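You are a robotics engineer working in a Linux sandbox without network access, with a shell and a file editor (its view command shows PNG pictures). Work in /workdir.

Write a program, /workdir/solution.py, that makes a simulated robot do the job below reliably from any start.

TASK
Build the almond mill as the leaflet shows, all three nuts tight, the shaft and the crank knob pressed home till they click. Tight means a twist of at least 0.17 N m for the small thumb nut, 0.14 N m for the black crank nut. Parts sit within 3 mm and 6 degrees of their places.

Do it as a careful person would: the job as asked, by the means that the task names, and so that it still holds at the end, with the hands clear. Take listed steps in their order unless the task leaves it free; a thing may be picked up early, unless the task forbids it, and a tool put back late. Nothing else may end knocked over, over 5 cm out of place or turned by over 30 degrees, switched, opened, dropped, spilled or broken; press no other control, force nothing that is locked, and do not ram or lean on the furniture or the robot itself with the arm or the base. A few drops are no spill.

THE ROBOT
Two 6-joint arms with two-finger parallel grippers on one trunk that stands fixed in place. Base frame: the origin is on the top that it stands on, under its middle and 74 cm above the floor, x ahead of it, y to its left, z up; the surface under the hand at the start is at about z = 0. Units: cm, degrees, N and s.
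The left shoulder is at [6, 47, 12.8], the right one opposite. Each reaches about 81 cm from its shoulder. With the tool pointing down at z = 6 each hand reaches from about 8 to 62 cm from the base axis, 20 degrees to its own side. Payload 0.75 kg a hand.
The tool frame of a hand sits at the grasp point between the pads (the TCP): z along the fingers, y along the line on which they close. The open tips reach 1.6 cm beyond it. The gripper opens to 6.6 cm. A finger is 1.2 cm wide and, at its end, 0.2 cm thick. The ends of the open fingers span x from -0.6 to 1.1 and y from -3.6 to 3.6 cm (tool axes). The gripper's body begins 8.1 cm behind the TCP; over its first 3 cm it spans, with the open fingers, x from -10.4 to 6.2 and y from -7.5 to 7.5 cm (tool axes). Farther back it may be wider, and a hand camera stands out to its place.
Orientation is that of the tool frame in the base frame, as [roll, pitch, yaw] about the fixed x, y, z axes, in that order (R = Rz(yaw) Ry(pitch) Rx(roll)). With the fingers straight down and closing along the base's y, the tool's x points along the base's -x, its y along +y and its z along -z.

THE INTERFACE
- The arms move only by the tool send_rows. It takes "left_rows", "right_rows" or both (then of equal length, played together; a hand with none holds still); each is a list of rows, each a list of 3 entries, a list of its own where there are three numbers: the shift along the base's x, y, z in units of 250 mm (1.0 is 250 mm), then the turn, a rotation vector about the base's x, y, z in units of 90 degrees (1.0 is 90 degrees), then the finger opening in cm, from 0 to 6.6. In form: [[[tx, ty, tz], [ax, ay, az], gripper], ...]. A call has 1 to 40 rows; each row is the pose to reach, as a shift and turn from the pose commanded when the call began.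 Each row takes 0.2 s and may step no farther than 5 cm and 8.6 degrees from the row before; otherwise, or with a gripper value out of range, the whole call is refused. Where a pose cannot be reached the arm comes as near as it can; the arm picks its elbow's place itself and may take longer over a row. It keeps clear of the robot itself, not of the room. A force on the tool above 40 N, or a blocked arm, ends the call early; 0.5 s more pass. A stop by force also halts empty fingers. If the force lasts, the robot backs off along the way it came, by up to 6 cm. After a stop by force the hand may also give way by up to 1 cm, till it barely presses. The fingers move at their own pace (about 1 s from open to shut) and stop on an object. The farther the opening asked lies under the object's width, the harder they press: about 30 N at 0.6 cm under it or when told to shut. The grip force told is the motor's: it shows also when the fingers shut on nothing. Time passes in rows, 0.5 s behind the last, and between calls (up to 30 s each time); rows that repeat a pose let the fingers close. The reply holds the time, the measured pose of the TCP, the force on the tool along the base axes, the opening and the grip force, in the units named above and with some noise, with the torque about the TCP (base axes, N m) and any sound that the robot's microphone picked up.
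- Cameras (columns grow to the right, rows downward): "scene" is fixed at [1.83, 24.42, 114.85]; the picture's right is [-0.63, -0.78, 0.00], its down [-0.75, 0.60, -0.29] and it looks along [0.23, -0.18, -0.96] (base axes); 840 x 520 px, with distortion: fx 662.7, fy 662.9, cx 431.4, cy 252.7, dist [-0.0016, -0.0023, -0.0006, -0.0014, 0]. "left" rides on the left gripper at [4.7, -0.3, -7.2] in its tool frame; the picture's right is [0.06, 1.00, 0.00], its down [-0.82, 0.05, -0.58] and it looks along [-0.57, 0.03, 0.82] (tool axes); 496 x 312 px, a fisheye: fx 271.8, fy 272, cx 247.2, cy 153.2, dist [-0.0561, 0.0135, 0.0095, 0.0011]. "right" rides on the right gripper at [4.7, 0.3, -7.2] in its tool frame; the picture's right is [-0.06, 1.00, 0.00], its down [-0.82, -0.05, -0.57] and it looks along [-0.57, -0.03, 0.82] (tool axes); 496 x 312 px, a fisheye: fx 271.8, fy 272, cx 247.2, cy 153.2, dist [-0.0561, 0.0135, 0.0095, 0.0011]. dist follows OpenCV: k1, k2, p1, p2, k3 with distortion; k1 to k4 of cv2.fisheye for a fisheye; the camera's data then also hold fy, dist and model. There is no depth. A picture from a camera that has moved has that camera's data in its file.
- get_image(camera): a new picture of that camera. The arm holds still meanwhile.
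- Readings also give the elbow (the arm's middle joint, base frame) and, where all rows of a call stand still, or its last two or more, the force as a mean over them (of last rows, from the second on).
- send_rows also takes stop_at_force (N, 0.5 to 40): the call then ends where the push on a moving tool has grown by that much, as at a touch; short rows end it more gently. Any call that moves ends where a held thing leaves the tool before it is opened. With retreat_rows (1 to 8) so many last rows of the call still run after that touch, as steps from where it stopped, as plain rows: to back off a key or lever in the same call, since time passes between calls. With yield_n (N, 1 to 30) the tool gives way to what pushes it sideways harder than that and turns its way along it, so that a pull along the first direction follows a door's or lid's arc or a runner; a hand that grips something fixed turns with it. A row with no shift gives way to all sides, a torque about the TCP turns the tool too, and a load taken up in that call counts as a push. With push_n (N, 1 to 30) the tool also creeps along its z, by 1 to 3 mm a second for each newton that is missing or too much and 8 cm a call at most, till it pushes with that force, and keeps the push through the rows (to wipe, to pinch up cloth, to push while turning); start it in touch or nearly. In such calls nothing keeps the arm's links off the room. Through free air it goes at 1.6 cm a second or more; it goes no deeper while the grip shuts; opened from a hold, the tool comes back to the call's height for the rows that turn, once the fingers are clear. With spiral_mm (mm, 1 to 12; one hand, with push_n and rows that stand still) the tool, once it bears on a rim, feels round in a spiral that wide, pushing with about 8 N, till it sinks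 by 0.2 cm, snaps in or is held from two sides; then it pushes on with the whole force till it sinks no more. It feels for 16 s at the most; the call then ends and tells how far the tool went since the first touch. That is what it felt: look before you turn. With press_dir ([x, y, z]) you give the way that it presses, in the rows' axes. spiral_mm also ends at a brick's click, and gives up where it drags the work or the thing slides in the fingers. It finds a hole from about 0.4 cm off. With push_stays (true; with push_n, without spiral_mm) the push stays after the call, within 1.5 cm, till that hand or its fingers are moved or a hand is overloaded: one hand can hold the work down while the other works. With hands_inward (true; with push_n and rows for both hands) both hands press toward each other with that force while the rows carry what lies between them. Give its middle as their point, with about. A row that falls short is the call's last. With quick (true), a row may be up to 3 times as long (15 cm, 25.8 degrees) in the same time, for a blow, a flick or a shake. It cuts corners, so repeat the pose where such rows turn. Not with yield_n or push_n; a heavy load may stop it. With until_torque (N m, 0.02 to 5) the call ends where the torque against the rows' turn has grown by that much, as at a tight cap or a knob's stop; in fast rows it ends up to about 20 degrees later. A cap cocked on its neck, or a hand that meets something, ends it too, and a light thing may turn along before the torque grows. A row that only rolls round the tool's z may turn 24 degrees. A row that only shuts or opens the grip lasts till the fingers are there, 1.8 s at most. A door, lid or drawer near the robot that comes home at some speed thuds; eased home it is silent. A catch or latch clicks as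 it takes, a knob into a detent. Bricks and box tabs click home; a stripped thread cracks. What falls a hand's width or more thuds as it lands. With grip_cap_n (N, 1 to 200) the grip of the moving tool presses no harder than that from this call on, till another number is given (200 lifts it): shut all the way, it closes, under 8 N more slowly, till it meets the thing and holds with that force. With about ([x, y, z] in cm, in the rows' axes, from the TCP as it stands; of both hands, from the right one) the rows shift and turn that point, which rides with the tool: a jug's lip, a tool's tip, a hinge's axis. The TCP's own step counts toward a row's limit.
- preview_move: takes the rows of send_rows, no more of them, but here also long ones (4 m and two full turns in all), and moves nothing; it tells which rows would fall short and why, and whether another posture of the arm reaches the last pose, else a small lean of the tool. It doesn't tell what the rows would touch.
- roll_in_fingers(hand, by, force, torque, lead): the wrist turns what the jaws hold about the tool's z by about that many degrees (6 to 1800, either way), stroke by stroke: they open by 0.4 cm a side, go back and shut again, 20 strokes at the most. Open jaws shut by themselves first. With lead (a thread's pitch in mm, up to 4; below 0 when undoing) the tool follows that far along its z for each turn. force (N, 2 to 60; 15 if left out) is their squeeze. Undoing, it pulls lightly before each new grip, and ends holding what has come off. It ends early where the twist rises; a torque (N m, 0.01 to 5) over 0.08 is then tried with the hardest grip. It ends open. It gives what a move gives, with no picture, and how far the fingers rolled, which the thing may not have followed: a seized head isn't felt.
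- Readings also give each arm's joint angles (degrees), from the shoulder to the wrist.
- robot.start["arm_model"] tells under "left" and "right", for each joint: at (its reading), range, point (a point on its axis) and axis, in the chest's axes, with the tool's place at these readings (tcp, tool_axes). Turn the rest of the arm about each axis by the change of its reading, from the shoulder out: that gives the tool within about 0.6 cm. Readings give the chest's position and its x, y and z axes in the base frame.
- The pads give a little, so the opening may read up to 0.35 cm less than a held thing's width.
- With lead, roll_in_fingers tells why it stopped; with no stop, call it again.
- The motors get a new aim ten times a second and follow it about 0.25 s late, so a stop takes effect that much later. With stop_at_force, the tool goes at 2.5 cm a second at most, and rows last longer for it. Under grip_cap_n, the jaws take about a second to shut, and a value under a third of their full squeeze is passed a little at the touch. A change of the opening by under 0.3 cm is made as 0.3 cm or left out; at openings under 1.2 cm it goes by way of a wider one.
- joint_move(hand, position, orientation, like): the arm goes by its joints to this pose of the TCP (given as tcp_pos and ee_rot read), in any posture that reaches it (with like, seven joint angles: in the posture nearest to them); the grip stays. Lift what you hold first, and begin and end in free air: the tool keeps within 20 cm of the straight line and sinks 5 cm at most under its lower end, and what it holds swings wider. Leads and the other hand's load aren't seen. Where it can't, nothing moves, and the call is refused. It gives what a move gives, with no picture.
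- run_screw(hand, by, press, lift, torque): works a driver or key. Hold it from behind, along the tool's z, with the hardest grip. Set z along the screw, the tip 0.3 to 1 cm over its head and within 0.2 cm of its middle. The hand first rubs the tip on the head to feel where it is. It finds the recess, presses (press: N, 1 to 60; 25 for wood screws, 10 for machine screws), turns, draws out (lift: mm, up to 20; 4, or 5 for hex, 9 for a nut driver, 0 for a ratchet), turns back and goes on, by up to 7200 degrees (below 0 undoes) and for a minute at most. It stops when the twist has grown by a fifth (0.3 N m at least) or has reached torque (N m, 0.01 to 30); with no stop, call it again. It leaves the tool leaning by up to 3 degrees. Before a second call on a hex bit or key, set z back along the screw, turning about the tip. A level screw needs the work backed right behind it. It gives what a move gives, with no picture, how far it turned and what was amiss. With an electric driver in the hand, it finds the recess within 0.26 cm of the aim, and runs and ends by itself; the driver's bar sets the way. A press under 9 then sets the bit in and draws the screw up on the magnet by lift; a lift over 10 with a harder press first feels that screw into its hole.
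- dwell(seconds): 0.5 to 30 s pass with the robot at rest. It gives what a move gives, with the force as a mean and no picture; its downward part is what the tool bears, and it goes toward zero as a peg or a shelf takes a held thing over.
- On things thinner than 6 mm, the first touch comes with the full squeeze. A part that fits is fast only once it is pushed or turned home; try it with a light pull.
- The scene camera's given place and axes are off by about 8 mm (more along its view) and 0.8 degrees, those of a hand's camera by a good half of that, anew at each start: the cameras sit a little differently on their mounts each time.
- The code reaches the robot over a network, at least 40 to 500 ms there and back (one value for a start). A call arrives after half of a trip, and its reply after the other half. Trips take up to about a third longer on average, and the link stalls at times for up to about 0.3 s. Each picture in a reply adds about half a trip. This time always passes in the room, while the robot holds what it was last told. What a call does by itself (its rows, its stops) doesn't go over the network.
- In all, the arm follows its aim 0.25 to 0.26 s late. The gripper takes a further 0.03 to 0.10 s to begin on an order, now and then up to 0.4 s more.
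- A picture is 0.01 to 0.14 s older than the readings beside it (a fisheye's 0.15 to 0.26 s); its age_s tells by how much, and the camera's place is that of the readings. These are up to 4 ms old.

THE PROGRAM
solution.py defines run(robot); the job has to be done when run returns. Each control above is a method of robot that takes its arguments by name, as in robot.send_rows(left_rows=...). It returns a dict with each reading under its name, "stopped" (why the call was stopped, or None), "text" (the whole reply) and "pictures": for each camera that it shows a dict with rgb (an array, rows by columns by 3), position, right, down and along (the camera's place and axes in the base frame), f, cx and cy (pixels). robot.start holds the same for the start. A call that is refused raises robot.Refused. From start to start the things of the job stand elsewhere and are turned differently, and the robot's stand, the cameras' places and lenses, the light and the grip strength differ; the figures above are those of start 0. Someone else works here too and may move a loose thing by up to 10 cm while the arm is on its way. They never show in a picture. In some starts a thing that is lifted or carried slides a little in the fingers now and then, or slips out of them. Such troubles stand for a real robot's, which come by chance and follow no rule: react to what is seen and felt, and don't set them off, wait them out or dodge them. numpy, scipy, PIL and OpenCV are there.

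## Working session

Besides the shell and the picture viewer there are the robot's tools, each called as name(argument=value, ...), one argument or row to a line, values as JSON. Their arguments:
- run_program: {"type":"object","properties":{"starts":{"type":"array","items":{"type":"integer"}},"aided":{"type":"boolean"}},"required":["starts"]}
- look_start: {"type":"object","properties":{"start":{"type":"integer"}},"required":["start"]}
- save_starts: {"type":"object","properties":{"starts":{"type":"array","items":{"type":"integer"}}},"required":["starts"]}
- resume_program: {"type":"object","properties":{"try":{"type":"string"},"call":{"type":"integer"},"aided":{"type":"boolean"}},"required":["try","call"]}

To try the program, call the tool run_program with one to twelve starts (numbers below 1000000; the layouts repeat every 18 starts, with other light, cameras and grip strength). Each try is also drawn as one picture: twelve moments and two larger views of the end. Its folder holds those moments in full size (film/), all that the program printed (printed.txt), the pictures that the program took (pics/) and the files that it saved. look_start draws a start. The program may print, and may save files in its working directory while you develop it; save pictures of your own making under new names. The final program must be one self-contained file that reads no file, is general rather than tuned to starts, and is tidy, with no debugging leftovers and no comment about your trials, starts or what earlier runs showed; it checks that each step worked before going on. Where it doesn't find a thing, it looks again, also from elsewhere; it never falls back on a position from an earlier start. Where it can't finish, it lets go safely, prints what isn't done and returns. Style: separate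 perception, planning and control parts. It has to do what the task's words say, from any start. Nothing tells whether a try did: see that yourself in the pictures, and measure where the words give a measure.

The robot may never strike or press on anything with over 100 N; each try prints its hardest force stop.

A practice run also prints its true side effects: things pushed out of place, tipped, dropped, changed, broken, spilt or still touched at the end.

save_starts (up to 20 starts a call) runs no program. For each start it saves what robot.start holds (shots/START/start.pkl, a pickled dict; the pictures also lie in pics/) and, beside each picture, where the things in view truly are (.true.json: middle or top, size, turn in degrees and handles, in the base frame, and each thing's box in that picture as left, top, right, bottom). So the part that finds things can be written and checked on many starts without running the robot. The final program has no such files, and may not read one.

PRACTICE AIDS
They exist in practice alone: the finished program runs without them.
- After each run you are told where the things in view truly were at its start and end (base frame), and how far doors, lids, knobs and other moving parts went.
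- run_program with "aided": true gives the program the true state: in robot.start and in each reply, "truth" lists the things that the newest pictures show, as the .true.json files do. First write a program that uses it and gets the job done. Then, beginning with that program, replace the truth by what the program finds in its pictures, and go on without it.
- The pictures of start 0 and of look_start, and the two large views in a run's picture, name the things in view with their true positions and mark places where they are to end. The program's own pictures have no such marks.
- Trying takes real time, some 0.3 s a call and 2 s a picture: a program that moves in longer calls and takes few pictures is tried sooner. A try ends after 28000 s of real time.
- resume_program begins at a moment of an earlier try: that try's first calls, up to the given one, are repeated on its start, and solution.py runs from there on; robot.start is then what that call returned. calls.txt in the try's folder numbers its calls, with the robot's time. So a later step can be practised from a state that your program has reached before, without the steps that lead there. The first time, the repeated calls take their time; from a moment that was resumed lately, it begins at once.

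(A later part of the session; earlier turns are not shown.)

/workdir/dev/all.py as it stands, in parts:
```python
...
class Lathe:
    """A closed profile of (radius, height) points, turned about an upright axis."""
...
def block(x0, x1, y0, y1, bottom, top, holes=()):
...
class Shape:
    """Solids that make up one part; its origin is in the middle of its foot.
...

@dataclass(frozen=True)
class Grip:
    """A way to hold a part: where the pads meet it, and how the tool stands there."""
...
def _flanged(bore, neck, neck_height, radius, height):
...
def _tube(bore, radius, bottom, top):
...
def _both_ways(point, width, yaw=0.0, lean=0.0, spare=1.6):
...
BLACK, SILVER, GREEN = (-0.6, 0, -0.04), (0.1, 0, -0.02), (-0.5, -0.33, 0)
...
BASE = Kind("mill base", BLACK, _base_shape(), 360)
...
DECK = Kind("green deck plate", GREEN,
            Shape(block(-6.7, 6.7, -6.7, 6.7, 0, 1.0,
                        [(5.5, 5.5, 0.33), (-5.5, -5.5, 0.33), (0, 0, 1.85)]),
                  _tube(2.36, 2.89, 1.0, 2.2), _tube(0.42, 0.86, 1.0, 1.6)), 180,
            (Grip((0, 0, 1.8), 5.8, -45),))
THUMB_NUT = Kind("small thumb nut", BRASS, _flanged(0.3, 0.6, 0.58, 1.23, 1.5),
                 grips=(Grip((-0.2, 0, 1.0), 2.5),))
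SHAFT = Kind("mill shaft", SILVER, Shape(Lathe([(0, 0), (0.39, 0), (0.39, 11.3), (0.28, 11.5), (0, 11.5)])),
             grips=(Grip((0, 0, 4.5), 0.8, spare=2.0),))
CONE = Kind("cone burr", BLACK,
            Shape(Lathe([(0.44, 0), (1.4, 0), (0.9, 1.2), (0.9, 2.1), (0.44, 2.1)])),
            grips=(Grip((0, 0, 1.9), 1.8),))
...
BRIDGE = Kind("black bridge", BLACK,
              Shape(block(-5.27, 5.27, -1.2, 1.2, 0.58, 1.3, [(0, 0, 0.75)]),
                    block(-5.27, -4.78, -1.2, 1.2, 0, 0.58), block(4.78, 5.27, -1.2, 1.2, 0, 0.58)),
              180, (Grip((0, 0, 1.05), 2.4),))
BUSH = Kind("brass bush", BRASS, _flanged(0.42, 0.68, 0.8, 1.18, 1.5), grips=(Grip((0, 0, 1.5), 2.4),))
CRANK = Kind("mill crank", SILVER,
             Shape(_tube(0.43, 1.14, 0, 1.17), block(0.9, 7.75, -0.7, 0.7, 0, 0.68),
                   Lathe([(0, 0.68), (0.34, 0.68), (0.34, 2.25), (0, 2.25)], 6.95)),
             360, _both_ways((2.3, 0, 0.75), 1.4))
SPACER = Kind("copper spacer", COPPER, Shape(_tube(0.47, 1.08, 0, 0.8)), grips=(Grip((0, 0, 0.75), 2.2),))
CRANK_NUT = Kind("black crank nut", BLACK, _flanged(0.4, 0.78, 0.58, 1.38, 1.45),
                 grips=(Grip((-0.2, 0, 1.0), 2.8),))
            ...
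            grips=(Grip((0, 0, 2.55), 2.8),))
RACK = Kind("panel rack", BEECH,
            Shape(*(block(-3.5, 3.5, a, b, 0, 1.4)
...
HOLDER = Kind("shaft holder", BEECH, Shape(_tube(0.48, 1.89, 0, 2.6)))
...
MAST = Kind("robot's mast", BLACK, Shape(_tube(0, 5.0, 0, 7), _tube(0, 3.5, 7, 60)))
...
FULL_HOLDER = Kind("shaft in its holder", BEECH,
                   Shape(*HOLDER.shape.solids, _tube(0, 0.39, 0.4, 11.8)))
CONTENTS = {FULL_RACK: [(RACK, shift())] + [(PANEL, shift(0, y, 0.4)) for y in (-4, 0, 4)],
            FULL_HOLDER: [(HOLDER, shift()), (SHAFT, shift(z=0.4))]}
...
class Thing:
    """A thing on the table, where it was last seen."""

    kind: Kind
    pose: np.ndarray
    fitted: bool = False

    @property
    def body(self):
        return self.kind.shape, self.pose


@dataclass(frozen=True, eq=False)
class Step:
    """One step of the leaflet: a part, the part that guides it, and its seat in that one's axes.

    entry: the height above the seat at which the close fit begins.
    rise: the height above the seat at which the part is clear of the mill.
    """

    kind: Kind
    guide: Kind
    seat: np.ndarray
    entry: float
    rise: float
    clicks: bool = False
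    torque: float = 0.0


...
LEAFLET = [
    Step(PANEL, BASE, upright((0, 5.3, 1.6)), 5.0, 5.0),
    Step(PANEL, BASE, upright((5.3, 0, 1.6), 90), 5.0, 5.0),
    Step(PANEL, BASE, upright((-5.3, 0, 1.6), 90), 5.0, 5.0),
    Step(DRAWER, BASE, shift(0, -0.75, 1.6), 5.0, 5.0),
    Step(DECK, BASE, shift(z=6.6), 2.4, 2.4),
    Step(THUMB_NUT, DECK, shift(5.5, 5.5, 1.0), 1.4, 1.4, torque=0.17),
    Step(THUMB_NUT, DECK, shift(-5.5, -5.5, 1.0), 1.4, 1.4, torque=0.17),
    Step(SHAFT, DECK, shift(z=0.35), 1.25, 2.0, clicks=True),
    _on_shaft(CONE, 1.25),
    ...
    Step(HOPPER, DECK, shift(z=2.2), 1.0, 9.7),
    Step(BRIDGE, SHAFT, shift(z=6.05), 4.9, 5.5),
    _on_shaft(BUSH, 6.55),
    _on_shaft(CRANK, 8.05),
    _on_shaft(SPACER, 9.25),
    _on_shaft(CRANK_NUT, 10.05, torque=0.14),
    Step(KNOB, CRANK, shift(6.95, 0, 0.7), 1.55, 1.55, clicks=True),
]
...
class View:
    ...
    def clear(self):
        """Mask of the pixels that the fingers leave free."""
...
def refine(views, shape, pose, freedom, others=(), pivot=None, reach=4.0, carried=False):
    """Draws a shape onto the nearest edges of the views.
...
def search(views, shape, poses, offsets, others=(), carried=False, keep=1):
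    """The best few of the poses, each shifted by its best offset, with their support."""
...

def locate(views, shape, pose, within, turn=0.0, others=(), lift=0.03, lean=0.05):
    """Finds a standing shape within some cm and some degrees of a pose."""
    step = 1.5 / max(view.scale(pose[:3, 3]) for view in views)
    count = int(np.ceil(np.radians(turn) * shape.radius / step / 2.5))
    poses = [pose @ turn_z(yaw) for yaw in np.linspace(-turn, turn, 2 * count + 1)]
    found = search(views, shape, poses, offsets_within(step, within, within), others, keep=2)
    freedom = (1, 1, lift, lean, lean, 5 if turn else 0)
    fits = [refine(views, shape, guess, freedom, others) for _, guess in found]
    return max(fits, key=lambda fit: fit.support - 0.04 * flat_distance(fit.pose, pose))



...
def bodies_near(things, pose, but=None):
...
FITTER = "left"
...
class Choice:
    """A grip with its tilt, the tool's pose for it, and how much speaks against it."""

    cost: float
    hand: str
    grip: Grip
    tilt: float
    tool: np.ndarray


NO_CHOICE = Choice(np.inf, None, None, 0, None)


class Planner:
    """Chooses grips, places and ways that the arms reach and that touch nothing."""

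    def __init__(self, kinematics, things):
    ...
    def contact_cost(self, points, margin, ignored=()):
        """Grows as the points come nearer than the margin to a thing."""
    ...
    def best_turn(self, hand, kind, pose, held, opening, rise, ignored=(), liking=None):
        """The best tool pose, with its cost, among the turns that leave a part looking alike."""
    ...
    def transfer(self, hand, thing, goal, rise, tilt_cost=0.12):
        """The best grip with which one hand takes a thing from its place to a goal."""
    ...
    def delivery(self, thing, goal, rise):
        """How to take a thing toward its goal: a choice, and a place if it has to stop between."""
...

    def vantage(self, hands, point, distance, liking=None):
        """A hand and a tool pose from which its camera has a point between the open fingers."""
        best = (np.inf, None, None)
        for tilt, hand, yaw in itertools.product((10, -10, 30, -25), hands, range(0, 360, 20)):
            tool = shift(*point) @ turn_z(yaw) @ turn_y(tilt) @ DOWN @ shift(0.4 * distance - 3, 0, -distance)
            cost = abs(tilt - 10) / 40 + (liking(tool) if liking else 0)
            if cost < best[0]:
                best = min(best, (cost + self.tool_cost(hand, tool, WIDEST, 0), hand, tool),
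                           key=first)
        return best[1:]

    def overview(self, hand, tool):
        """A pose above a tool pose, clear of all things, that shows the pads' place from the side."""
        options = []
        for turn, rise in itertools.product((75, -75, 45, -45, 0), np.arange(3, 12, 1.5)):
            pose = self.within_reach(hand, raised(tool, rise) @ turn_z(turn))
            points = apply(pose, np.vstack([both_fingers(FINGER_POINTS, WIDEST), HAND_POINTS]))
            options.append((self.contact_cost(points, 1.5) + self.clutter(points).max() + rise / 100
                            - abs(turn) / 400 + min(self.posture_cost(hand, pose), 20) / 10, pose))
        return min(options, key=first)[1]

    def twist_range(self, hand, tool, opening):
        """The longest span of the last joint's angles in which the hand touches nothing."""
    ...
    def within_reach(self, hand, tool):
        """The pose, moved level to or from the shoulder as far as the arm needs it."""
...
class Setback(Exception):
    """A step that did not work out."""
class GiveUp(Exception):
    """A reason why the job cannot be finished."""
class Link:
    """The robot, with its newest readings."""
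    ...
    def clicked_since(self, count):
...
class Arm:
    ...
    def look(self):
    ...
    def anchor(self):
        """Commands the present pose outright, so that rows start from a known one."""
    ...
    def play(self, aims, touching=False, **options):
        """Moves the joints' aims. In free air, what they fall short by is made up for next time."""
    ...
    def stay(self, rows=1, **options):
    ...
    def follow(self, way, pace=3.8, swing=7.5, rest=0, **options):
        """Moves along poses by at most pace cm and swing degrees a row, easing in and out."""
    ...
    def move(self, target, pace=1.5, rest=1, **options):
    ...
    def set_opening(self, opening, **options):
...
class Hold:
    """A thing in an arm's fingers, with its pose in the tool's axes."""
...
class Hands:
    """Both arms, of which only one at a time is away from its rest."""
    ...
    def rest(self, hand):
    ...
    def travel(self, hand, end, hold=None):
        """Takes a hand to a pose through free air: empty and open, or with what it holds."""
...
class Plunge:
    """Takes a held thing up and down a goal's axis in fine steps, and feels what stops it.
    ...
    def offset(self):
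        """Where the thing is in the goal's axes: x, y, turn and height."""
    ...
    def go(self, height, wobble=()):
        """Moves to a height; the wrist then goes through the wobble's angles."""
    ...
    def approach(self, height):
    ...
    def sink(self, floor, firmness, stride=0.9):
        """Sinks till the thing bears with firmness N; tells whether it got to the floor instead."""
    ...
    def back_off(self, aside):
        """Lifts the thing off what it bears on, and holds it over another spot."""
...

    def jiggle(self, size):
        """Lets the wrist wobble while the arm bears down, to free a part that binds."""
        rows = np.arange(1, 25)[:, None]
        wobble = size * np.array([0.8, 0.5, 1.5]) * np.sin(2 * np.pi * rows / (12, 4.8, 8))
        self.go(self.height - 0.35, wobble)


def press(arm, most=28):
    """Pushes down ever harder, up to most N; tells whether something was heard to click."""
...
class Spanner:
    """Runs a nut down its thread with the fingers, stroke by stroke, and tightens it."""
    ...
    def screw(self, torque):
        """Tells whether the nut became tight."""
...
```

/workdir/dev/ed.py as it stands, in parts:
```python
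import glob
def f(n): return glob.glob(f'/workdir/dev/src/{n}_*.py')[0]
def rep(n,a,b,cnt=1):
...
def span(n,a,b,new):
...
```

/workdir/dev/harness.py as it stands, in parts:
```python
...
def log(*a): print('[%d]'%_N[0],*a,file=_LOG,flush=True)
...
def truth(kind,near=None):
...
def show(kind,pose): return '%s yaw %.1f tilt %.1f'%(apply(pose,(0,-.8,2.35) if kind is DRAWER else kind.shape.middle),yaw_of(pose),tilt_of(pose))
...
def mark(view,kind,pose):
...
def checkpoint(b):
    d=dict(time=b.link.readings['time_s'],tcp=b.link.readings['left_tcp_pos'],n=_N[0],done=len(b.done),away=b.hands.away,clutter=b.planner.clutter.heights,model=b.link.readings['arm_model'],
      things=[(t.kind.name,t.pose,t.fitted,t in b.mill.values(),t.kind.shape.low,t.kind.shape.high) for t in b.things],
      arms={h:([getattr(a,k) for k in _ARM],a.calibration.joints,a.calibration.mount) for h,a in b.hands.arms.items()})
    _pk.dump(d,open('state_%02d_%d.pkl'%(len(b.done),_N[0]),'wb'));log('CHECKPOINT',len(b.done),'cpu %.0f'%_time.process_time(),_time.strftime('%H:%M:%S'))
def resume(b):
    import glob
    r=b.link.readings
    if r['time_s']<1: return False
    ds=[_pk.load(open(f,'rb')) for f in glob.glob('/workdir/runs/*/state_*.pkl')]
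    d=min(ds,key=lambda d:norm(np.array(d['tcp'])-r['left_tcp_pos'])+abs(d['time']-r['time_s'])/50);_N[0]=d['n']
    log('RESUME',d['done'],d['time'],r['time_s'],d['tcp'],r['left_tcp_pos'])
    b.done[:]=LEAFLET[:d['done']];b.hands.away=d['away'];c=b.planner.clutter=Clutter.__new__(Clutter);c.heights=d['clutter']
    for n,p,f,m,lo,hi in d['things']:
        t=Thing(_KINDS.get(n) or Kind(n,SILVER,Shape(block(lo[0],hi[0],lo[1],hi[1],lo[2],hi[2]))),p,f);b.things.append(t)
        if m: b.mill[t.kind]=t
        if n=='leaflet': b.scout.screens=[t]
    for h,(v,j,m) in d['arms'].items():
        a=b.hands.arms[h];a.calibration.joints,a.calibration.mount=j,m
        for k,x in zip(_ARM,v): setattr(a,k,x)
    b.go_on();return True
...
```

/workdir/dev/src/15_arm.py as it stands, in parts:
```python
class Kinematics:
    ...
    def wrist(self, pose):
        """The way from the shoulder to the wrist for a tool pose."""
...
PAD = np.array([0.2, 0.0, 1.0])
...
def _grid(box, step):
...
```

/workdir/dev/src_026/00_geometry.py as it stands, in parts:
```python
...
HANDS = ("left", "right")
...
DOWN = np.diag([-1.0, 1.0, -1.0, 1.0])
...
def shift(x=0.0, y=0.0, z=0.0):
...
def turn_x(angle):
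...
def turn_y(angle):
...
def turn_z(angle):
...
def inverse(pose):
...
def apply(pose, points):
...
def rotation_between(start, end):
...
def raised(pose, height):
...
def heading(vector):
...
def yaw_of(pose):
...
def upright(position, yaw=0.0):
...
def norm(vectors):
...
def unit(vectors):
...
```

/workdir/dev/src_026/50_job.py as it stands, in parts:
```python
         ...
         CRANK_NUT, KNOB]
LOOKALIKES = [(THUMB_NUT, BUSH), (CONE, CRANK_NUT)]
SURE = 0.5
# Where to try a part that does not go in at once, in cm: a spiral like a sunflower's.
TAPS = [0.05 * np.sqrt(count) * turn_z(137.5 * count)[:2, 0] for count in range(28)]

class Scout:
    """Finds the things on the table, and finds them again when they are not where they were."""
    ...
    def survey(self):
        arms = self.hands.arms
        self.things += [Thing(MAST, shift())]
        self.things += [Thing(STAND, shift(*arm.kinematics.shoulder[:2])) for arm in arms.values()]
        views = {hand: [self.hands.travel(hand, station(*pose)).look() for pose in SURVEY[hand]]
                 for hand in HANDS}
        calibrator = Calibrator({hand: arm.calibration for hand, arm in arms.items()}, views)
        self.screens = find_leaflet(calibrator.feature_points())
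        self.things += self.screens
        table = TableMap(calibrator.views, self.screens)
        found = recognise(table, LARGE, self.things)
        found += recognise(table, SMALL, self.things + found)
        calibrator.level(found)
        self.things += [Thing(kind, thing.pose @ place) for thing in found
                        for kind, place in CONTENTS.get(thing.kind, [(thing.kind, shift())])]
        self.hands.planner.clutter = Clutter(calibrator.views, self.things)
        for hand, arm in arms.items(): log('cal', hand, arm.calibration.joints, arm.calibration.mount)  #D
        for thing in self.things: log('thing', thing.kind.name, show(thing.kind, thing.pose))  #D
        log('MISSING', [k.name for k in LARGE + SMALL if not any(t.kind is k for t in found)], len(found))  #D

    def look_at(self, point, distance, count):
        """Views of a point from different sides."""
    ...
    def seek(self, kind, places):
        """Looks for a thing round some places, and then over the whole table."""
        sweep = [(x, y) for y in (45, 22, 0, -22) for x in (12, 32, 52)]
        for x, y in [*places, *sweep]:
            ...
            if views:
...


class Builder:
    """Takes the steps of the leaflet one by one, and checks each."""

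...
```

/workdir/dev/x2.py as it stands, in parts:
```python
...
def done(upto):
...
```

View /workdir/v/a.png

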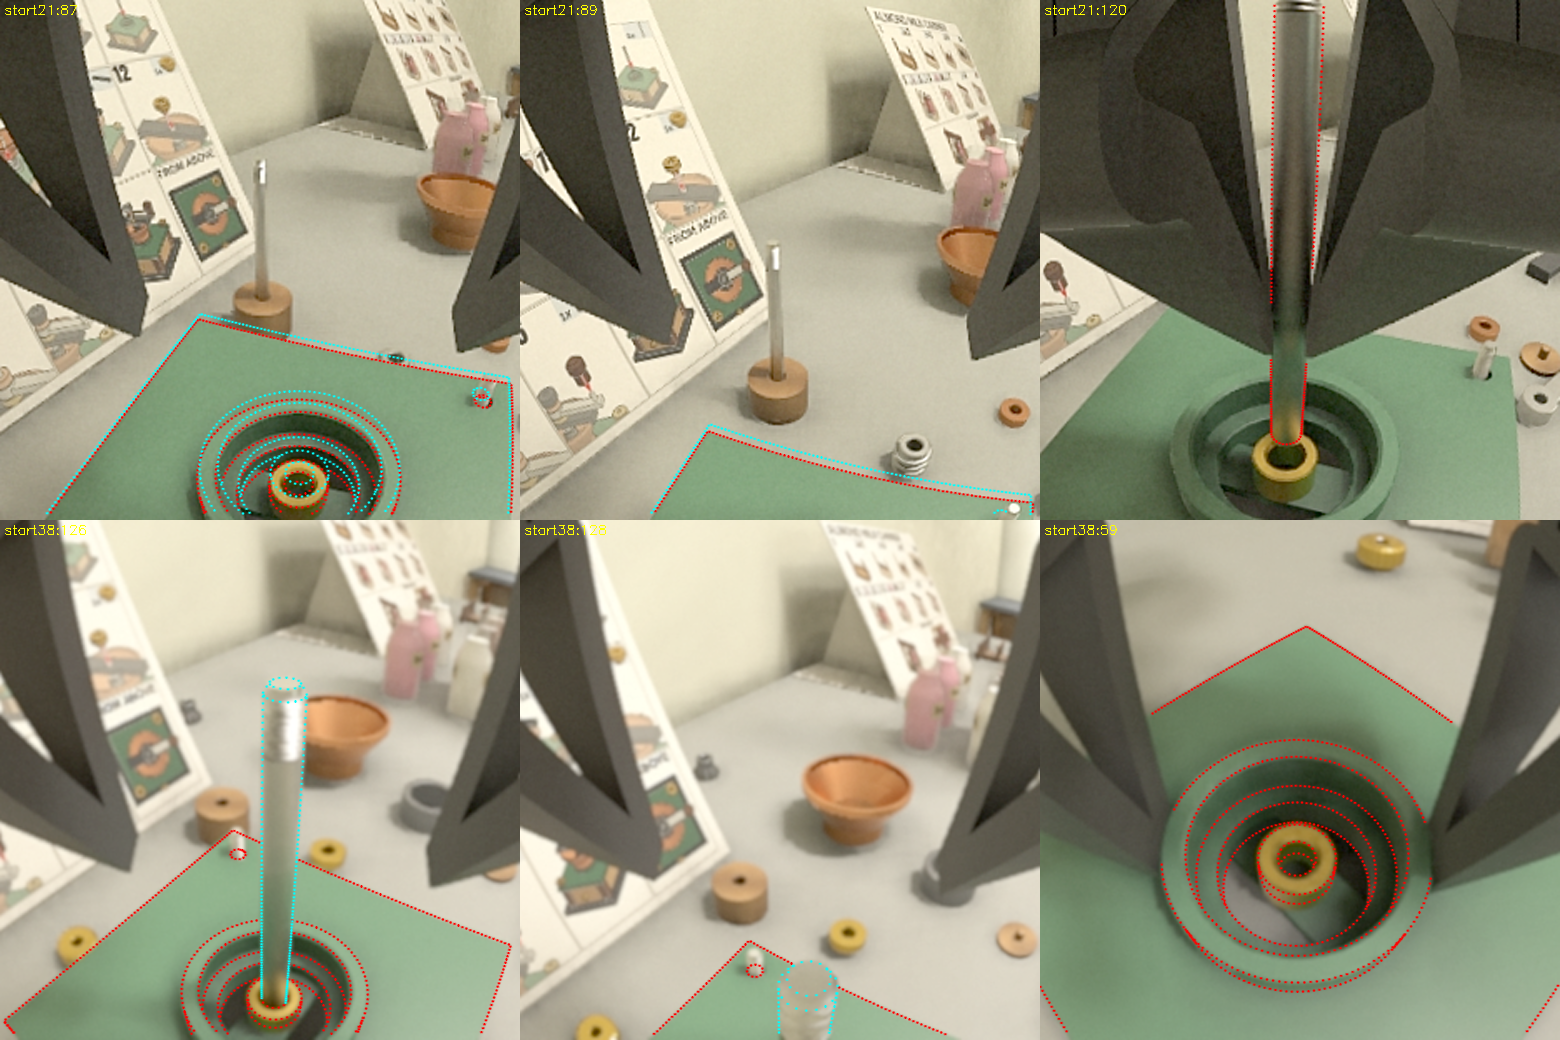

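```bash
cd /workdir/dev; python3 - <<'E'
import sys;sys.path.insert(0,'/workdir/dev')
from ed import *
rep(17,'''_tube(2.36, 2.89, 1.0, 2.2), _tube(0.42, 0.86, 1.0, 1.6))''','''_tube(2.36, 2.89, 1.0, 2.2), _tube(0.5, 0.86, 0.5, 1.6))''')
span(17,'SHAFT = Kind(','CONE = Kind(','''THREAD = [(0.39, height) for height in np.arange(9.9, 11.4, 0.2)]
SHAFT = Kind("mill shaft", SILVER,
             Shape(Lathe([(0, 0), (0.39, 0), *THREAD, (0.28, 11.5), (0, 11.5)])),
             grips=(Grip((0, 0, 5.0), 0.8, spare=2.0),))
''')
rep(17,'''block(-5.27, 5.27, -1.2, 1.2, 0.58, 1.3, [(0, 0, 0.75)]),
                    block(-5.27, -4.78, -1.2, 1.2, 0, 0.58), block(4.78, 5.27, -1.2, 1.2, 0, 0.58))''','''block(-5.27, 5.27, -1.2, 1.2, 0.5, 1.3, [(0, 0, 0.75)]),
                    block(-5.27, -4.78, -1.2, 1.2, 0, 0.5), block(4.78, 5.27, -1.2, 1.2, 0, 0.5))''')
rep(17,'''_flanged(0.42, 0.68, 0.8, 1.18, 1.5), grips=(Grip((0, 0, 1.5), 2.4),))''','''_flanged(0.46, 0.68, 0.75, 1.18, 1.5),
            grips=(Grip((0, 0, 1.45), 2.35),))''')
rep(17,'_flanged(0.4, 0.78','_flanged(0.44, 0.78')
rep(17,'''Shape(_tube(0.43, 1.14, 0, 1.17), block(0.9, 7.75, -0.7, 0.7, 0, 0.68),''','''Shape(_tube(0.46, 1.14, 0, 1.17), block(0.85, 7.8, -0.78, 0.78, 0, 0.68),''')
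rep(17,'_both_ways((2.3, 0, 0.75), 1.4)','_both_ways((2.3, 0, 0.75), 1.6)')
rep(17,'''RACK = Kind("panel rack"''','''POST = Kind("corner post", BLACK, Shape(block(-1, 1, -1, 1, 1.6, 6.6)), 90, (Grip((0, 0, 4), 2.0),))
RACK = Kind("panel rack"''')
rep(17,'''_tube(0, 0.39, 0.4, 11.8)))''','''_tube(0, 0.39, 0.4, 11.8)))''')

span(18,'    entry: the height','    kind: Kind','''    entry: the height above the seat at which the close fit begins.
    rise: the height above the seat at which the part is clear of the mill.
    leeway: how far from its seat the part may be left.
    thrust: how the hand bears on the top of a part that has to click home.
    torque: the twist that makes a nut tight, in N m.
    """

''')
rep(18,'''    clicks: bool = False
''','''    leeway: float = 0.35
    thrust: Grip = None
''')
rep(18,'shift(0, -0.75, 1.6), 5.0, 5.0)','shift(0, -0.75, 1.6), 5.0, 5.0, leeway=0.12)')
rep(18,'shift(5.5, 5.5, 1.0), 1.4, 1.4','shift(5.5, 5.5, 1.0), 1.25, 1.25')
rep(18,'shift(-5.5, -5.5, 1.0), 1.4, 1.4','shift(-5.5, -5.5, 1.0), 1.25, 1.25')
rep(18,'1.25, 2.0, clicks=True)','1.25, 2.0, thrust=Grip((0, 0, 2.4), 0.8, spare=3.2))')
rep(18,'shift(z=6.05), 4.9, 5.5)','shift(z=6.15), 4.85, 5.4, leeway=0.09)')
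for a,b in (('BUSH, 6.55','BUSH, 6.72'),('CRANK, 8.05','CRANK, 8.22'),('SPACER, 9.25','SPACER, 9.42'),('NUT, 10.05','NUT, 10.22')): rep(18,a,b)
rep(18,'1.55, 1.55, clicks=True)','1.55, 1.55, thrust=Grip((0, 0, 4.2), 0.0))')

rep(20,'''def locate(views, shape, pose, within, turn=0.0, others=(), lift=0.03, lean=0.05):''','''def locate(views, shape, pose, within, turn=0.0, others=(), lift=0.03, lean=0.05):''')
rep(30,'''    tool: np.ndarray


NO_CHOICE''','''    tool: np.ndarray

    @property
    def stance(self):
        """The tool's pose in the part's axes."""
        return self.grip.tool(self.tilt)


NO_CHOICE''')
rep(30,'''    def overview(self, hand, tool):
        """A pose above a tool pose, clear of all things, that shows the pads' place from the side."""
        options = []
        for turn, rise in itertools.product((75, -75, 45, -45, 0), np.arange(3, 12, 1.5)):''','''    def overview(self, hand, tool, turns=(75, -75, 45, -45, 0)):
        """A pose above a tool pose at which the open hand, turned aside, is clear of all things."""
        options = []
        for turn, rise in itertools.product(turns, np.arange(3, 13, 1.5)):''')

s=open('src/50_job.py').read()
s=s[:s.index('class Builder')].replace('for y in (45, 22, 0, -22)','for y in (42, 22, 0, -22)').replace('''TAPS = [0.05 * np.sqrt(count) * turn_z(137.5 * count)[:2, 0] for count in range(28)]''','''SPOTS = [np.sqrt(count) * turn_z(137.5 * count)[:3, 0] for count in range(1, 9)]''')
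s+='''class Handler:
    """Picks things up, watches them in the fingers, and puts them down."""

    def __init__(self, hands, things):
        self.hands, self.planner, self.things = hands, hands.planner, things
        self.hold, self.origin, self.lost_at = None, None, []

    def others(self, thing):
        return bodies_near(self.things, thing.pose, thing)

    def lose(self, thing, *places):
        self.things.remove(thing)
        self.hold, self.lost_at = None, [place[:2, 3] for place in (*places, thing.pose)]
        raise Setback(f"the {thing.kind.name} is not where it should be")

    def measure(self, views, thing, within, lift):
        """Finds a thing near its last place; the shaft is told best by the holder it stands in."""
        shape, inside = thing.kind.shape, np.eye(4)
        others = self.others(thing)
        if thing.kind is SHAFT and thing.pose[2, 3] < 1:
            shape, inside = FULL_HOLDER.shape, dict(CONTENTS[FULL_HOLDER])[SHAFT]
            others = [body for body in others if body[0] is not HOLDER.shape]
        fit = locate(views, shape, thing.pose @ inverse(inside), within,
                     5 * within * bool(thing.kind.period), others, lift=lift)
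        log('SEEN', thing.kind.name, len(views), 'sup %.2f' % fit.support, fit.count, (fit.pose @ inside - thing.pose)[:3, 3], show(thing.kind, fit.pose @ inside), truth(thing.kind, fit.pose)); mark(views[-1], thing.kind, fit.pose @ inside)  #D
        if fit.support < SURE - 0.1:
            self.lose(thing)
        thing.pose = fit.pose @ inside
        return fit

    def check_kind(self, views, thing, support):
        """Puts right two parts that were taken for each other from afar."""
        for rival in [other for other in self.things if not other.fitted
                      and {other.kind, thing.kind} in LOOKALIKES][:1]:
            fit = locate(views, rival.kind.shape, thing.pose, 0.3, 0, self.others(thing), lift=0.005)
            log('RIVAL', rival.kind.name, '%.2f' % fit.support)  #D
            if fit.support > support + 0.08:
                thing.kind, rival.kind = rival.kind, thing.kind
                raise Setback(f"the {thing.kind.name} was taken for the {rival.kind.name}")

    def reach(self, choice, pose, height=0.0):
        """Brings the open fingers round a thing, as the choice says."""
        tool = pose @ choice.stance
        arm = self.hands.travel(choice.hand, self.planner.overview(choice.hand, tool, [0]))
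        arm.ordered_opening = choice.grip.opening
        rises = [rise for rise in (arm.tool[2, 3] - tool[2, 3] - 1, height + 2) if rise >= height + 2]
        arm.follow([self.planner.within_reach(arm.hand, raised(tool, rise)) for rise in rises], pace=2)
        plunge = Plunge(arm, inverse(choice.stance), pose)
        plunge.approach(height)
        return plunge

    def pick(self, thing, choice, rise=3.5):
        thing.pose = choice.tool @ inverse(choice.stance)
        arm = self.hands.travel(choice.hand, self.planner.overview(choice.hand, choice.tool))
        views = [arm.look()]
        self.measure(views, thing, 1.2, lift=0.003)
        self.reach(choice, thing.pose)
        views.append(arm.look())
        self.check_kind(views, thing, self.measure(views, thing, 0.3, lift=0.3).support)
        arm.set_opening(0, grip_cap_n=200)
        arm.stay(1, touching=True)
        view = arm.look()
        fit = refine([view], *thing.body, (0.004, 1, 0.001, 0.05, 0.05, 3), self.others(thing),
                     shift(*choice.grip.point) @ turn_z(choice.grip.yaw), reach=6)
        log('GRIPPED', thing.kind.name, 'w', arm.opening, 'sup %.2f' % fit.support, fit.count, 'moved', view.tool[:3, :3].T @ (fit.pose - thing.pose)[:3, 3], 'd', (inverse(view.tool) @ fit.pose - inverse(choice.stance))[:3, 3]); mark(view, thing.kind, fit.pose)  #D
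        if fit.support < SURE - 0.2 or not -0.45 < arm.opening - choice.grip.width < 0.3:
            self.lose(thing)
        thing.pose = fit.pose
        if not thing.fitted:
            self.origin = thing.pose
        self.hold = Hold(arm, thing, choice.grip, inverse(view.tool) @ fit.pose)
        Plunge(arm, self.hold.pose, thing.pose).go(rise)

    def check_hold(self):
        """Looks at what the fingers hold, allows for its having slid or swung; tells if it has."""
        hold = self.hold
        view, shape = hold.arm.look(), hold.thing.kind.shape
        others = bodies_near(self.things, view.tool, hold.thing)
        down = -view.tool[2, :3]
        pads = shift(*PAD) @ turn_y(heading((down[2], down[0])))
        slides = np.outer(np.arange(-0.4, min(shape.height, 2.5), 0.04), down)
        swings = [pads @ turn_y(angle) @ inverse(pads) @ hold.pose for angle in range(-20, 21)]
        guesses = [hold.pose] + [search([view], shape, poses, offsets, others, carried=True)[0][1]
                                 for poses, offsets in (([hold.pose], slides), (swings, np.zeros((1, 3))))]
        fits = [refine([view], shape, guess, (0.002, 0.01, slide, 0.05, swing, 0.1), others,
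                       inverse(guess) @ pads, carried=True)
                for guess, slide, swing in zip(guesses, (0.005, 0.1, 0.002), (0.03, 0.03, 2))]
        doubts = (0, 0.06, 0.07 if shape.radius > 3 else 0.15)
        fit = fits[np.argmax([fit.support - doubt for fit, doubt in zip(fits, doubts)])]
        log('HELD', hold.thing.kind.name, 'w', hold.arm.opening, 'sup', np.array([f.support for f in fits]), 'took', [f is fit for f in fits].index(True), 'same', (fits[0].pose - hold.pose)[:3, 3], 'slid %.2f' % (fits[1].pose - hold.pose)[2, 3], 'swung %.1f' % rotation_between(hold.pose, fits[2].pose)[1], show(hold.thing.kind, view.tool @ fit.pose), truth(hold.thing.kind, view.tool @ fit.pose)); mark(view, hold.thing.kind, view.tool @ fit.pose)  #D
        if fit.support > SURE - 0.2:
            hold.pose = fit.pose
        return fit is not fits[0]

    def release(self, pose, rise=2.5):
        hold, self.hold = self.hold, None
        hold.thing.pose = pose
        hold.arm.play([hold.arm.angles], touching=True)
        hold.arm.set_opening(hold.grip.width + 0.9)
        if rise:
            Plunge(hold.arm, inverse(hold.arm.tool) @ pose, pose).go(rise)

    def set_down(self, spot):
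        """Stands the held thing on the table, or in the rest that it was taken from."""
        hold = self.hold
        arm, thing = hold.arm, hold.thing
        _, tool = self.planner.best_turn(arm.hand, thing.kind, spot, inverse(hold.pose),
                                         hold.grip.width + 0.8, 2, [thing])
        spot, entry = tool @ hold.pose, 2.2 * (spot[2, 3] > 0.25)
        self.hands.travel(arm.hand, raised(tool, entry + 2.5), hold)
        self.check_hold()
        plunge = Plunge(arm, hold.pose, spot, entry)
        plunge.approach(entry + 0.4)
        for aside in SPOTS:
            plunge.sink(-1, 1.5, 0.4)
            if plunge.height < 0.4 or not entry:
                break
            plunge.back_off(0.07 * aside)
        thing.fitted = False
        self.release(spot)

    def let_go(self):
        """Puts back what is held, and takes the hands clear."""
        if self.hold and not self.hold.gone:
            with suppress(Setback):
                self.set_down(self.origin)
        with suppress(Setback):
            if self.hold:
                self.lose(self.hold.thing, self.hold.arm.tool)
        for arm in [self.hands.arms[hand] for hand in self.hands.away]:
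            with suppress(Setback):
                arm.set_opening(arm.opening + 1.2)
            with suppress(Setback):
                arm.move(self.planner.within_reach(arm.hand, raised(arm.tool, 4)))
                arm.anchor()


class Mill:
    """The parts that are put together, and where they stand."""

    def __init__(self, hands, things):
        self.hands, self.planner, self.things = hands, hands.planner, things
        self.parts = {}

    def seat(self, step):
        return self.parts[step.guide].pose @ step.seat

    def inspect(self, tool, hold=None):
        """Looks at the mill from above a tool pose, from two sides, and measures it anew."""
        poses = [self.planner.overview(FITTER, tool, [0]), self.planner.overview(FITTER, tool)]
        views = [self.hands.travel(FITTER, pose, hold).look() for pose in poses]
        frame = self.parts.get(DECK, self.parts[BASE])
        others = bodies_near(self.things, frame.pose, frame)
        for within, turn in ((0.5, 2), (2, 10)):
            fit = locate(views, *frame.body, within, turn, others, lift=0.3, lean=0.1)
            log('TRACK', frame.kind.name, 'sup %.2f' % fit.support, fit.count, (fit.pose - frame.pose)[:3, 3], rotation_between(frame.pose, fit.pose), show(frame.kind, fit.pose), truth(frame.kind)); [mark(view, frame.kind, fit.pose) for view in views]  #D
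            if fit.support > SURE:
                self.shift_by(fit.pose @ inverse(frame.pose))
                break
        return views

    def shift_by(self, motion):
        for thing in self.things:
            if thing.fitted:
                thing.pose = motion @ thing.pose

    def sight(self, step, views):
        """A step's seat, measured on its guide where that stands out from the frame."""
        guide = self.parts[step.guide]
        others = bodies_near(self.things, guide.pose, guide)
        if step.guide is CRANK:
            fit = locate(views, *guide.body, 0.1, 25, others, lift=0.05, lean=1)
        elif step.guide is SHAFT:
            fit = refine(views, *guide.body, (0.01, 0.01, 0.01, 0, 0, 0), others, reach=3)
        else:
            return self.seat(step)
        log('MOUTH', 'sup %.2f' % fit.support, fit.count, (fit.pose - guide.pose)[:3, 3], rotation_between(guide.pose, fit.pose)); [mark(view, guide.kind, fit.pose) for view in views]  #D
        return (fit.pose if fit.support > SURE - 0.1 else guide.pose) @ step.seat


class Builder:
    """Takes the steps of the leaflet one by one, and checks each."""

    def __init__(self, robot):
        self.link, self.things, self.done = Link(robot), [], []
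        self.hands = Hands(self.link, self.things)
        self.planner = self.hands.planner
        self.scout = Scout(self.hands, self.things)
        self.handler = Handler(self.hands, self.things)
        self.mill = Mill(self.hands, self.things)

    def build(self):
        self.persist(self.scout.survey)
        self.persist(self.study_base)
        self.persist(self.draw_near)
        self.go_on()

    def go_on(self):
        for step in LEAFLET[len(self.done):]:
            checkpoint(self)  #D
            self.take(step)
            self.done.append(step)

    def persist(self, action, *arguments):
        """Tries an action anew after each setback, a few times."""
        for _ in range(5):
            try:
                return action(*arguments)
            except Setback as setback:
                log('SETBACK', setback)  #D
                reason = str(setback)
                self.handler.let_go()
        raise GiveUp(reason)

    def take(self, step):
        heard = len(self.link.replies)
        thing = self.mill.parts[step.kind] = self.persist(self.place, step)
        if step.thrust and not self.link.clicked_since(heard):
            self.persist(self.press_home, thing, step)
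        if step.torque:
            self.persist(self.tighten, thing, step)

    def loose(self, kind):
        things = [thing for thing in self.things if thing.kind is kind and not thing.fitted]
        return things or [self.scout.seek(kind, self.handler.lost_at)]

    def study_base(self):
        """Measures the base from near, where its grooves tell its back from its front."""
        base = self.mill.parts.get(BASE) or self.loose(BASE)[0]
        views = self.scout.look_at(apply(base.pose, (0, 0, 5)), 13, 2)
        fits = [locate(views, BASE.shape, base.pose @ turn_z(yaw), 1.5, 12, self.handler.others(base), 0.1)
                for yaw in (0, 180)]
        fit = max(fits, key=lambda fit: fit.support)
        log('BASE', [round(f.support, 3) for f in fits], show(BASE, fit.pose), truth(BASE)); [mark(view, BASE, fit.pose) for view in views]  #D
        self.mill.parts.clear()
        if fit.support < SURE:
            self.handler.lose(base)
        base.pose, base.fitted, self.mill.parts[BASE] = fit.pose, True, base

    def draw_near(self):
        """Slides the base a little toward the fitting arm, if a stud is at the end of its reach."""
        base = self.mill.parts[BASE]
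        post, slide = self.planner.slide(base)
        if post is not None:
            choice = self.planner.transfer(FITTER, post, slide @ post.pose, 5)
            log('===== DRAW', slide[:3, 3], choice.cost)  #D
            arm = self.handler.reach(choice, choice.tool @ inverse(choice.stance)).arm
            arm.set_opening(0, grip_cap_n=200)
            arm.move(slide @ choice.tool, pace=0.4, rest=4, touching=True)
            arm.play([arm.angles] * 2, touching=True)
            base.pose = shift(*(arm.tool - choice.tool)[:2, 3]) @ base.pose
            self.handler.let_go()
            self.study_base()

    def place(self, step):
        """Brings a part to its seat, by way of a place between if the fitting hand needs that."""
        for _ in range(3):
            (choice, spot), thing = min(
                ((self.planner.delivery(thing, self.mill.seat(step), step.rise + 2.5), thing)
                 for thing in self.loose(step.kind)), key=lambda plan: plan[0][0].cost)
            log('=====', step.kind.name, choice.hand, 'cost %.1f' % choice.cost, 'tilt', choice.tilt, 'spot', spot is not None and spot[:2, 3])  #D
            if not np.isfinite(choice.cost):
                raise GiveUp(f"the {step.kind.name} or its place is out of reach")
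            if spot is None:
                return self.mount(thing, choice, step)
            self.handler.pick(thing, choice)
            self.handler.set_down(spot)
        raise Setback(f"the {step.kind.name} could not be brought within reach")

    def mount(self, thing, choice, step):
        _, tool = self.planner.best_turn(FITTER, step.kind, self.mill.seat(step), choice.stance,
                                         choice.grip.width + 0.8, step.rise + 2.5, [thing])
        turn = inverse(self.mill.seat(step)) @ tool @ inverse(choice.stance)
        lookout = raised(tool, max(0, step.rise - 1.5))
        goal = self.mill.sight(step, self.mill.inspect(lookout)) @ turn
        self.handler.pick(thing, choice)
        for spread in (0.06, 0.08, 0.12):
            if self.insert(step, goal, spread):
                break
            goal = self.mill.sight(step, self.mill.inspect(lookout, self.handler.hold)) @ turn
        else:
            raise Setback(f"the {step.kind.name} does not go in")
        if step.thrust:
            press(self.handler.hold.arm)
        thing.fitted = True
        self.handler.release(self.mill.seat(step), 0 if step.torque else 2.5)
        if not step.torque:
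            self.confirm(thing, step, choice, turn)
        return thing

    def insert(self, step, goal, spread):
        """Feels the held part into its place; tells whether it got there."""
        hold, large = self.handler.hold, step.kind.shape.radius > 3
        self.hands.travel(FITTER, raised(goal @ inverse(hold.pose), step.rise + 2.5), hold)
        self.handler.check_hold()
        plunge = Plunge(hold.arm, hold.pose, goal, step.entry)
        plunge.approach(step.entry + 0.35)
        seated = step.entry - 0.4 if step.torque else 0.4
        for spot in SPOTS:
            plunge.go(step.entry - (0.3 if large else 0.45))
            entered = plunge.sink(step.entry - 0.45, 1.5, 0.3) or plunge.height < seated
            log('TAP', entered, 'h %.2f' % (plunge.height - step.entry), plunge.offset[:3], 'bear %.1f' % plunge.bearing)  #D
            if not entered:
                plunge.back_off(spread * spot)
            elif large and self.handler.check_hold() or not plunge.settle(seated, step.leeway):
                mark(hold.arm.look(), step.kind, hold.arm.tool @ hold.pose); log('STUCK', plunge.offset, truth(step.kind, goal))  #D
                break
            else:
                log('BOTTOM', plunge.offset)  #D
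                return True
        plunge.go(step.rise + 1.5)
        return False

    def confirm(self, thing, step, choice, turn):
        """Looks whether a part sits as it should, and if not sets it right."""
        for tries_left in (2, 1, 0):
            views = self.mill.inspect(self.mill.seat(step) @ turn @ choice.stance)
            goal = self.mill.seat(step) @ turn
            fit = locate(views, thing.kind.shape, goal, 0.5, 4 * bool(thing.kind.period),
                         self.handler.others(thing), lift=0.3, lean=1)
            miss = inverse(goal) @ fit.pose
            log('PLACED', thing.kind.name, 'sup %.2f' % fit.support, fit.count, miss[:3, 3], rotation_between(goal, fit.pose), show(thing.kind, goal), truth(thing.kind, fit.pose)); [mark(view, thing.kind, fit.pose) for view in views]  #D
            astray = norm(miss[:2, 3]) > step.leeway or miss[2, 3] > 0.4 or abs(yaw_of(miss)) > 3
            if fit.support < SURE or not astray or step.thrust or not tries_left:
                break
            self.handler.pick(thing, replace(choice, tool=fit.pose @ choice.stance), rise=0.8)
            hold = self.handler.hold
            Plunge(hold.arm, hold.pose, goal).settle(0.4, step.leeway)
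            self.handler.release(self.mill.seat(step))

    def press_home(self, thing, step):
        """Bears on the top of a part that has not clicked, with the fingers holding it upright."""
        kind = replace(thing.kind, grips=(step.thrust,))
        choice = self.planner.transfer(FITTER, Thing(kind, thing.pose), thing.pose, 3)
        views = self.mill.inspect(choice.tool)
        goal = self.mill.sight(step, views)
        if thing.kind is SHAFT:
            leans = [goal @ turn_z(way) @ turn_x(lean) for way in range(0, 360, 10) for lean in (0, 3, 6)]
            _, pose = search(views, kind.shape, leans, np.zeros((1, 3)), self.handler.others(thing))[0]
            log('LEAN', _, rotation_between(goal, pose), truth(SHAFT)); [mark(view, SHAFT, pose) for view in views]  #D
            goal, kind = goal @ turn_z(yaw_of(inverse(goal) @ pose)), replace(kind, period=180)
            choice = replace(choice, tilt=0)
        _, tool = self.planner.best_turn(FITTER, kind, goal, choice.stance, choice.grip.opening, 3)
        plunge = self.handler.reach(choice, tool @ inverse(choice.stance), 0.8)
        plunge.arm.set_opening(0, grip_cap_n=10)
        plunge.sink(-0.3, 6)
        clicked = press(plunge.arm, 34)
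        log('PRESS', clicked, plunge.offset)  #D
        self.handler.let_go()
        if not clicked:
            raise Setback(f"the {thing.kind.name} does not click home")

    def tighten(self, thing, step):
        grip, arm = thing.kind.grips[0], self.hands.arms[FITTER]
        if norm(apply(arm.tool, PAD) - apply(thing.pose, grip.point)) > 1.5:
            self.mill.inspect(thing.pose @ turn_z(yaw_of(inverse(thing.pose) @ arm.tool @ DOWN)) @ grip.tool(0))
            _, tool = self.planner.best_turn(FITTER, thing.kind, thing.pose, grip.tool(0), grip.opening, 1)
            self.handler.reach(Choice(0, FITTER, grip, 0, tool), tool @ inverse(grip.tool(0)), 0.3)
        tool = raised(thing.pose @ grip.tool(0), 0.2)
        twists = self.planner.twist_range(FITTER, tool, grip.opening)
        tight = Spanner(arm, tool, grip.width, twists).screw(step.torque)
        log('SCREW', tight, twists)  #D
        if not tight:
            raise Setback(f"the {thing.kind.name} does not get tight")
        Plunge(arm, inverse(arm.tool) @ thing.pose, thing.pose).go(2.5)


def run(robot):
    builder = Builder(robot)
    try:
        resume(builder) or builder.build()
    except GiveUp as reason:
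        log('GIVEUP', reason)  #D
        left = ", ".join(step.kind.name for step in LEAFLET[len(builder.done):])
        print(f"Stopped: {reason}. Not done: {left}.")
    for hand in HANDS:
        with suppress(Setback):
            builder.hands.rest(hand)
'''
s=s.replace('LOOKALIKES = [(THUMB_NUT, BUSH), (CONE, CRANK_NUT)]','LOOKALIKES = [{THUMB_NUT, BUSH}, {CONE, CRANK_NUT}]')
s=s.replace('self.things += [Thing(MAST, shift())]','self.things[:] = [Thing(MAST, shift())]')
open('src/50_job.py','w').write(s)
rep(45,'''    def jiggle(self, size):''','''    def settle(self, seated, leeway):
        """Takes a part that has entered down to its seat; tells whether it got that low."""
        self.aside = np.clip(self.offset[:3] / 2, -leeway / 3, leeway / 3)
        self.sink(-0.7, 2.5)
        for size in (1, 1, 1.5, 2):
            if self.height > seated:
                self.jiggle(size)
                self.sink(-0.7, 2 + size)
                log('JIG', self.offset)  #D
        for _ in range(4):
            if self.height > seated or norm(self.offset[:2]) < 0.6 * leeway or leeway > 0.3:
                break
            self.back_off(self.aside - self.offset[:3] / 2)
            self.sink(-0.7, 1.5)
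        return self.height < seated

    def jiggle(self, size):''')
rep(17,'''@dataclass(frozen=True)
class Kind:''','''@dataclass(frozen=True, eq=False)
class Kind:''')
rep('harness.py','b.mill.values()','b.mill.parts.values()')
rep('harness.py','b.mill[t.kind]','b.mill.parts[t.kind]')
rep(30,'''    def vantage(self''','''    def slide(self, base):
        """A post by which to draw the base nearer, and the shift; none if it stands near enough."""
        arm = self.kinematics[FITTER]
        posts = sorted((base.pose @ shift(x, y) for x in (-5.3, 5.3) for y in (-5.3, 5.3)),
                       key=lambda post: norm(post[:3, 3] - arm.shoulder))
        if norm(arm.wrist(raised(posts[-1] @ DOWN, 10))) < 0.955 * (arm.upper + arm.fore):
            return None, None
        toward = unit((arm.shoulder - base.pose[:3, 3]) * (1, 1, 0))
        foot = apply(base.pose, _grid(((-7.8, 7.8), (-7.8, 7.8), (0.5, 0.5)), 0.8))
        shifts = [length * apply(turn_z(angle), toward)
                  for length in (3.8, 3.2, 2.6, 2.0) for angle in range(-45, 46, 15)]
        best = max(shifts, key=lambda step: step @ toward - 4 * self.contact_cost(foot + step, 1.5, [base]))
        return Thing(POST, posts[0]), shift(*best)

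    def vantage(self''')
E
head -30 src/00_geometry.py; cat plantest.py
```

```text
"""Builds the almond mill of the leaflet with two soft arms and their hand cameras.

The file has five parts: geometry and models, perception, planning, control, and the job.
Lengths are in cm, angles in degrees, and poses are 4 x 4 matrices in the robot's base frame.
"""
import itertools
from dataclasses import dataclass, field
from functools import cached_property

import cv2
import numpy as np
from scipy.ndimage import map_coordinates
from scipy.optimize import least_squares, linear_sum_assignment
from scipy.spatial import ConvexHull
from scipy.spatial.transform import Rotation

# ======================================================================================
# GEOMETRY AND MODELS
# ======================================================================================

HANDS = ("left", "right")
UP = np.array([0.0, 0.0, 1.0])
DOWN = np.diag([-1.0, 1.0, -1.0, 1.0])


def first(option):
    return option[0]


def shift(x=0.0, y=0.0, z=0.0):
from load import *
from multiprocessing import Pool
def world(run):
    K=[]
    for n,p in pickle.load(open(f'/workdir/runs/{run}/things.pkl','rb')): K+=[Thing(k,p@r) for k,r in CONTENTS.get(KINDS[n],[(KINDS[n],np.eye(4))])]
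    H,lo,hi,P=pickle.load(open(f'/workdir/runs/{run}/clutter.pkl','rb'))
    K+=[Thing(Kind('leaflet',SILVER,Shape(block(lo[0],hi[0],lo[1],hi[1],-.2,.2))),P),Thing(MAST,shift()),Thing(STAND,shift(6,47)),Thing(STAND,shift(6,-47))]
    pl=Planner(KIN,K);c=Clutter.__new__(Clutter);H[:30]=0;c.heights=H;pl.clutter=c;return K,pl
def one(s):
    K,pl=world(f'023_start{s}');o=[];t0=time.time();fit={BASE:[t for t in K if t.kind is BASE][0]}
    for st in LEAFLET:
        c=[t for t in K if t.kind is st.kind and not t.fitted]
        if not c: continue
        goal=fit[st.guide].pose@st.seat
        (ch,spot),t=min([(pl.delivery(t,goal,st.rise+2.5),t) for t in c],key=lambda x:x[0][0].cost);x=f'{st.kind.name.split()[-1][:4]}:'
        if spot is not None:
            t.pose=spot;x+=f'{ch.hand[0]}{ch.tilt or ""}'+(f'!{ch.cost:.1f}' if ch.cost>1.2 else '')+'>';ch,spot=pl.delivery(t,goal,st.rise+2.5)
        x+=f'{ch.cost:.1f}'+(f'/{ch.tilt}' if ch.tilt else '')+('AGAIN' if spot is not None else '')
        if ch.cost>1.2 or ch.tilt or '!' in x: o.append(x)
        t.pose=goal;t.fitted=True;fit[t.kind]=t
    return f'{s} {time.time()-t0:.0f}s '+' '.join(o)
if __name__=='__main__':
  with Pool(2) as p:
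    for o in p.imap(one,range(18,30)): print(o)
```

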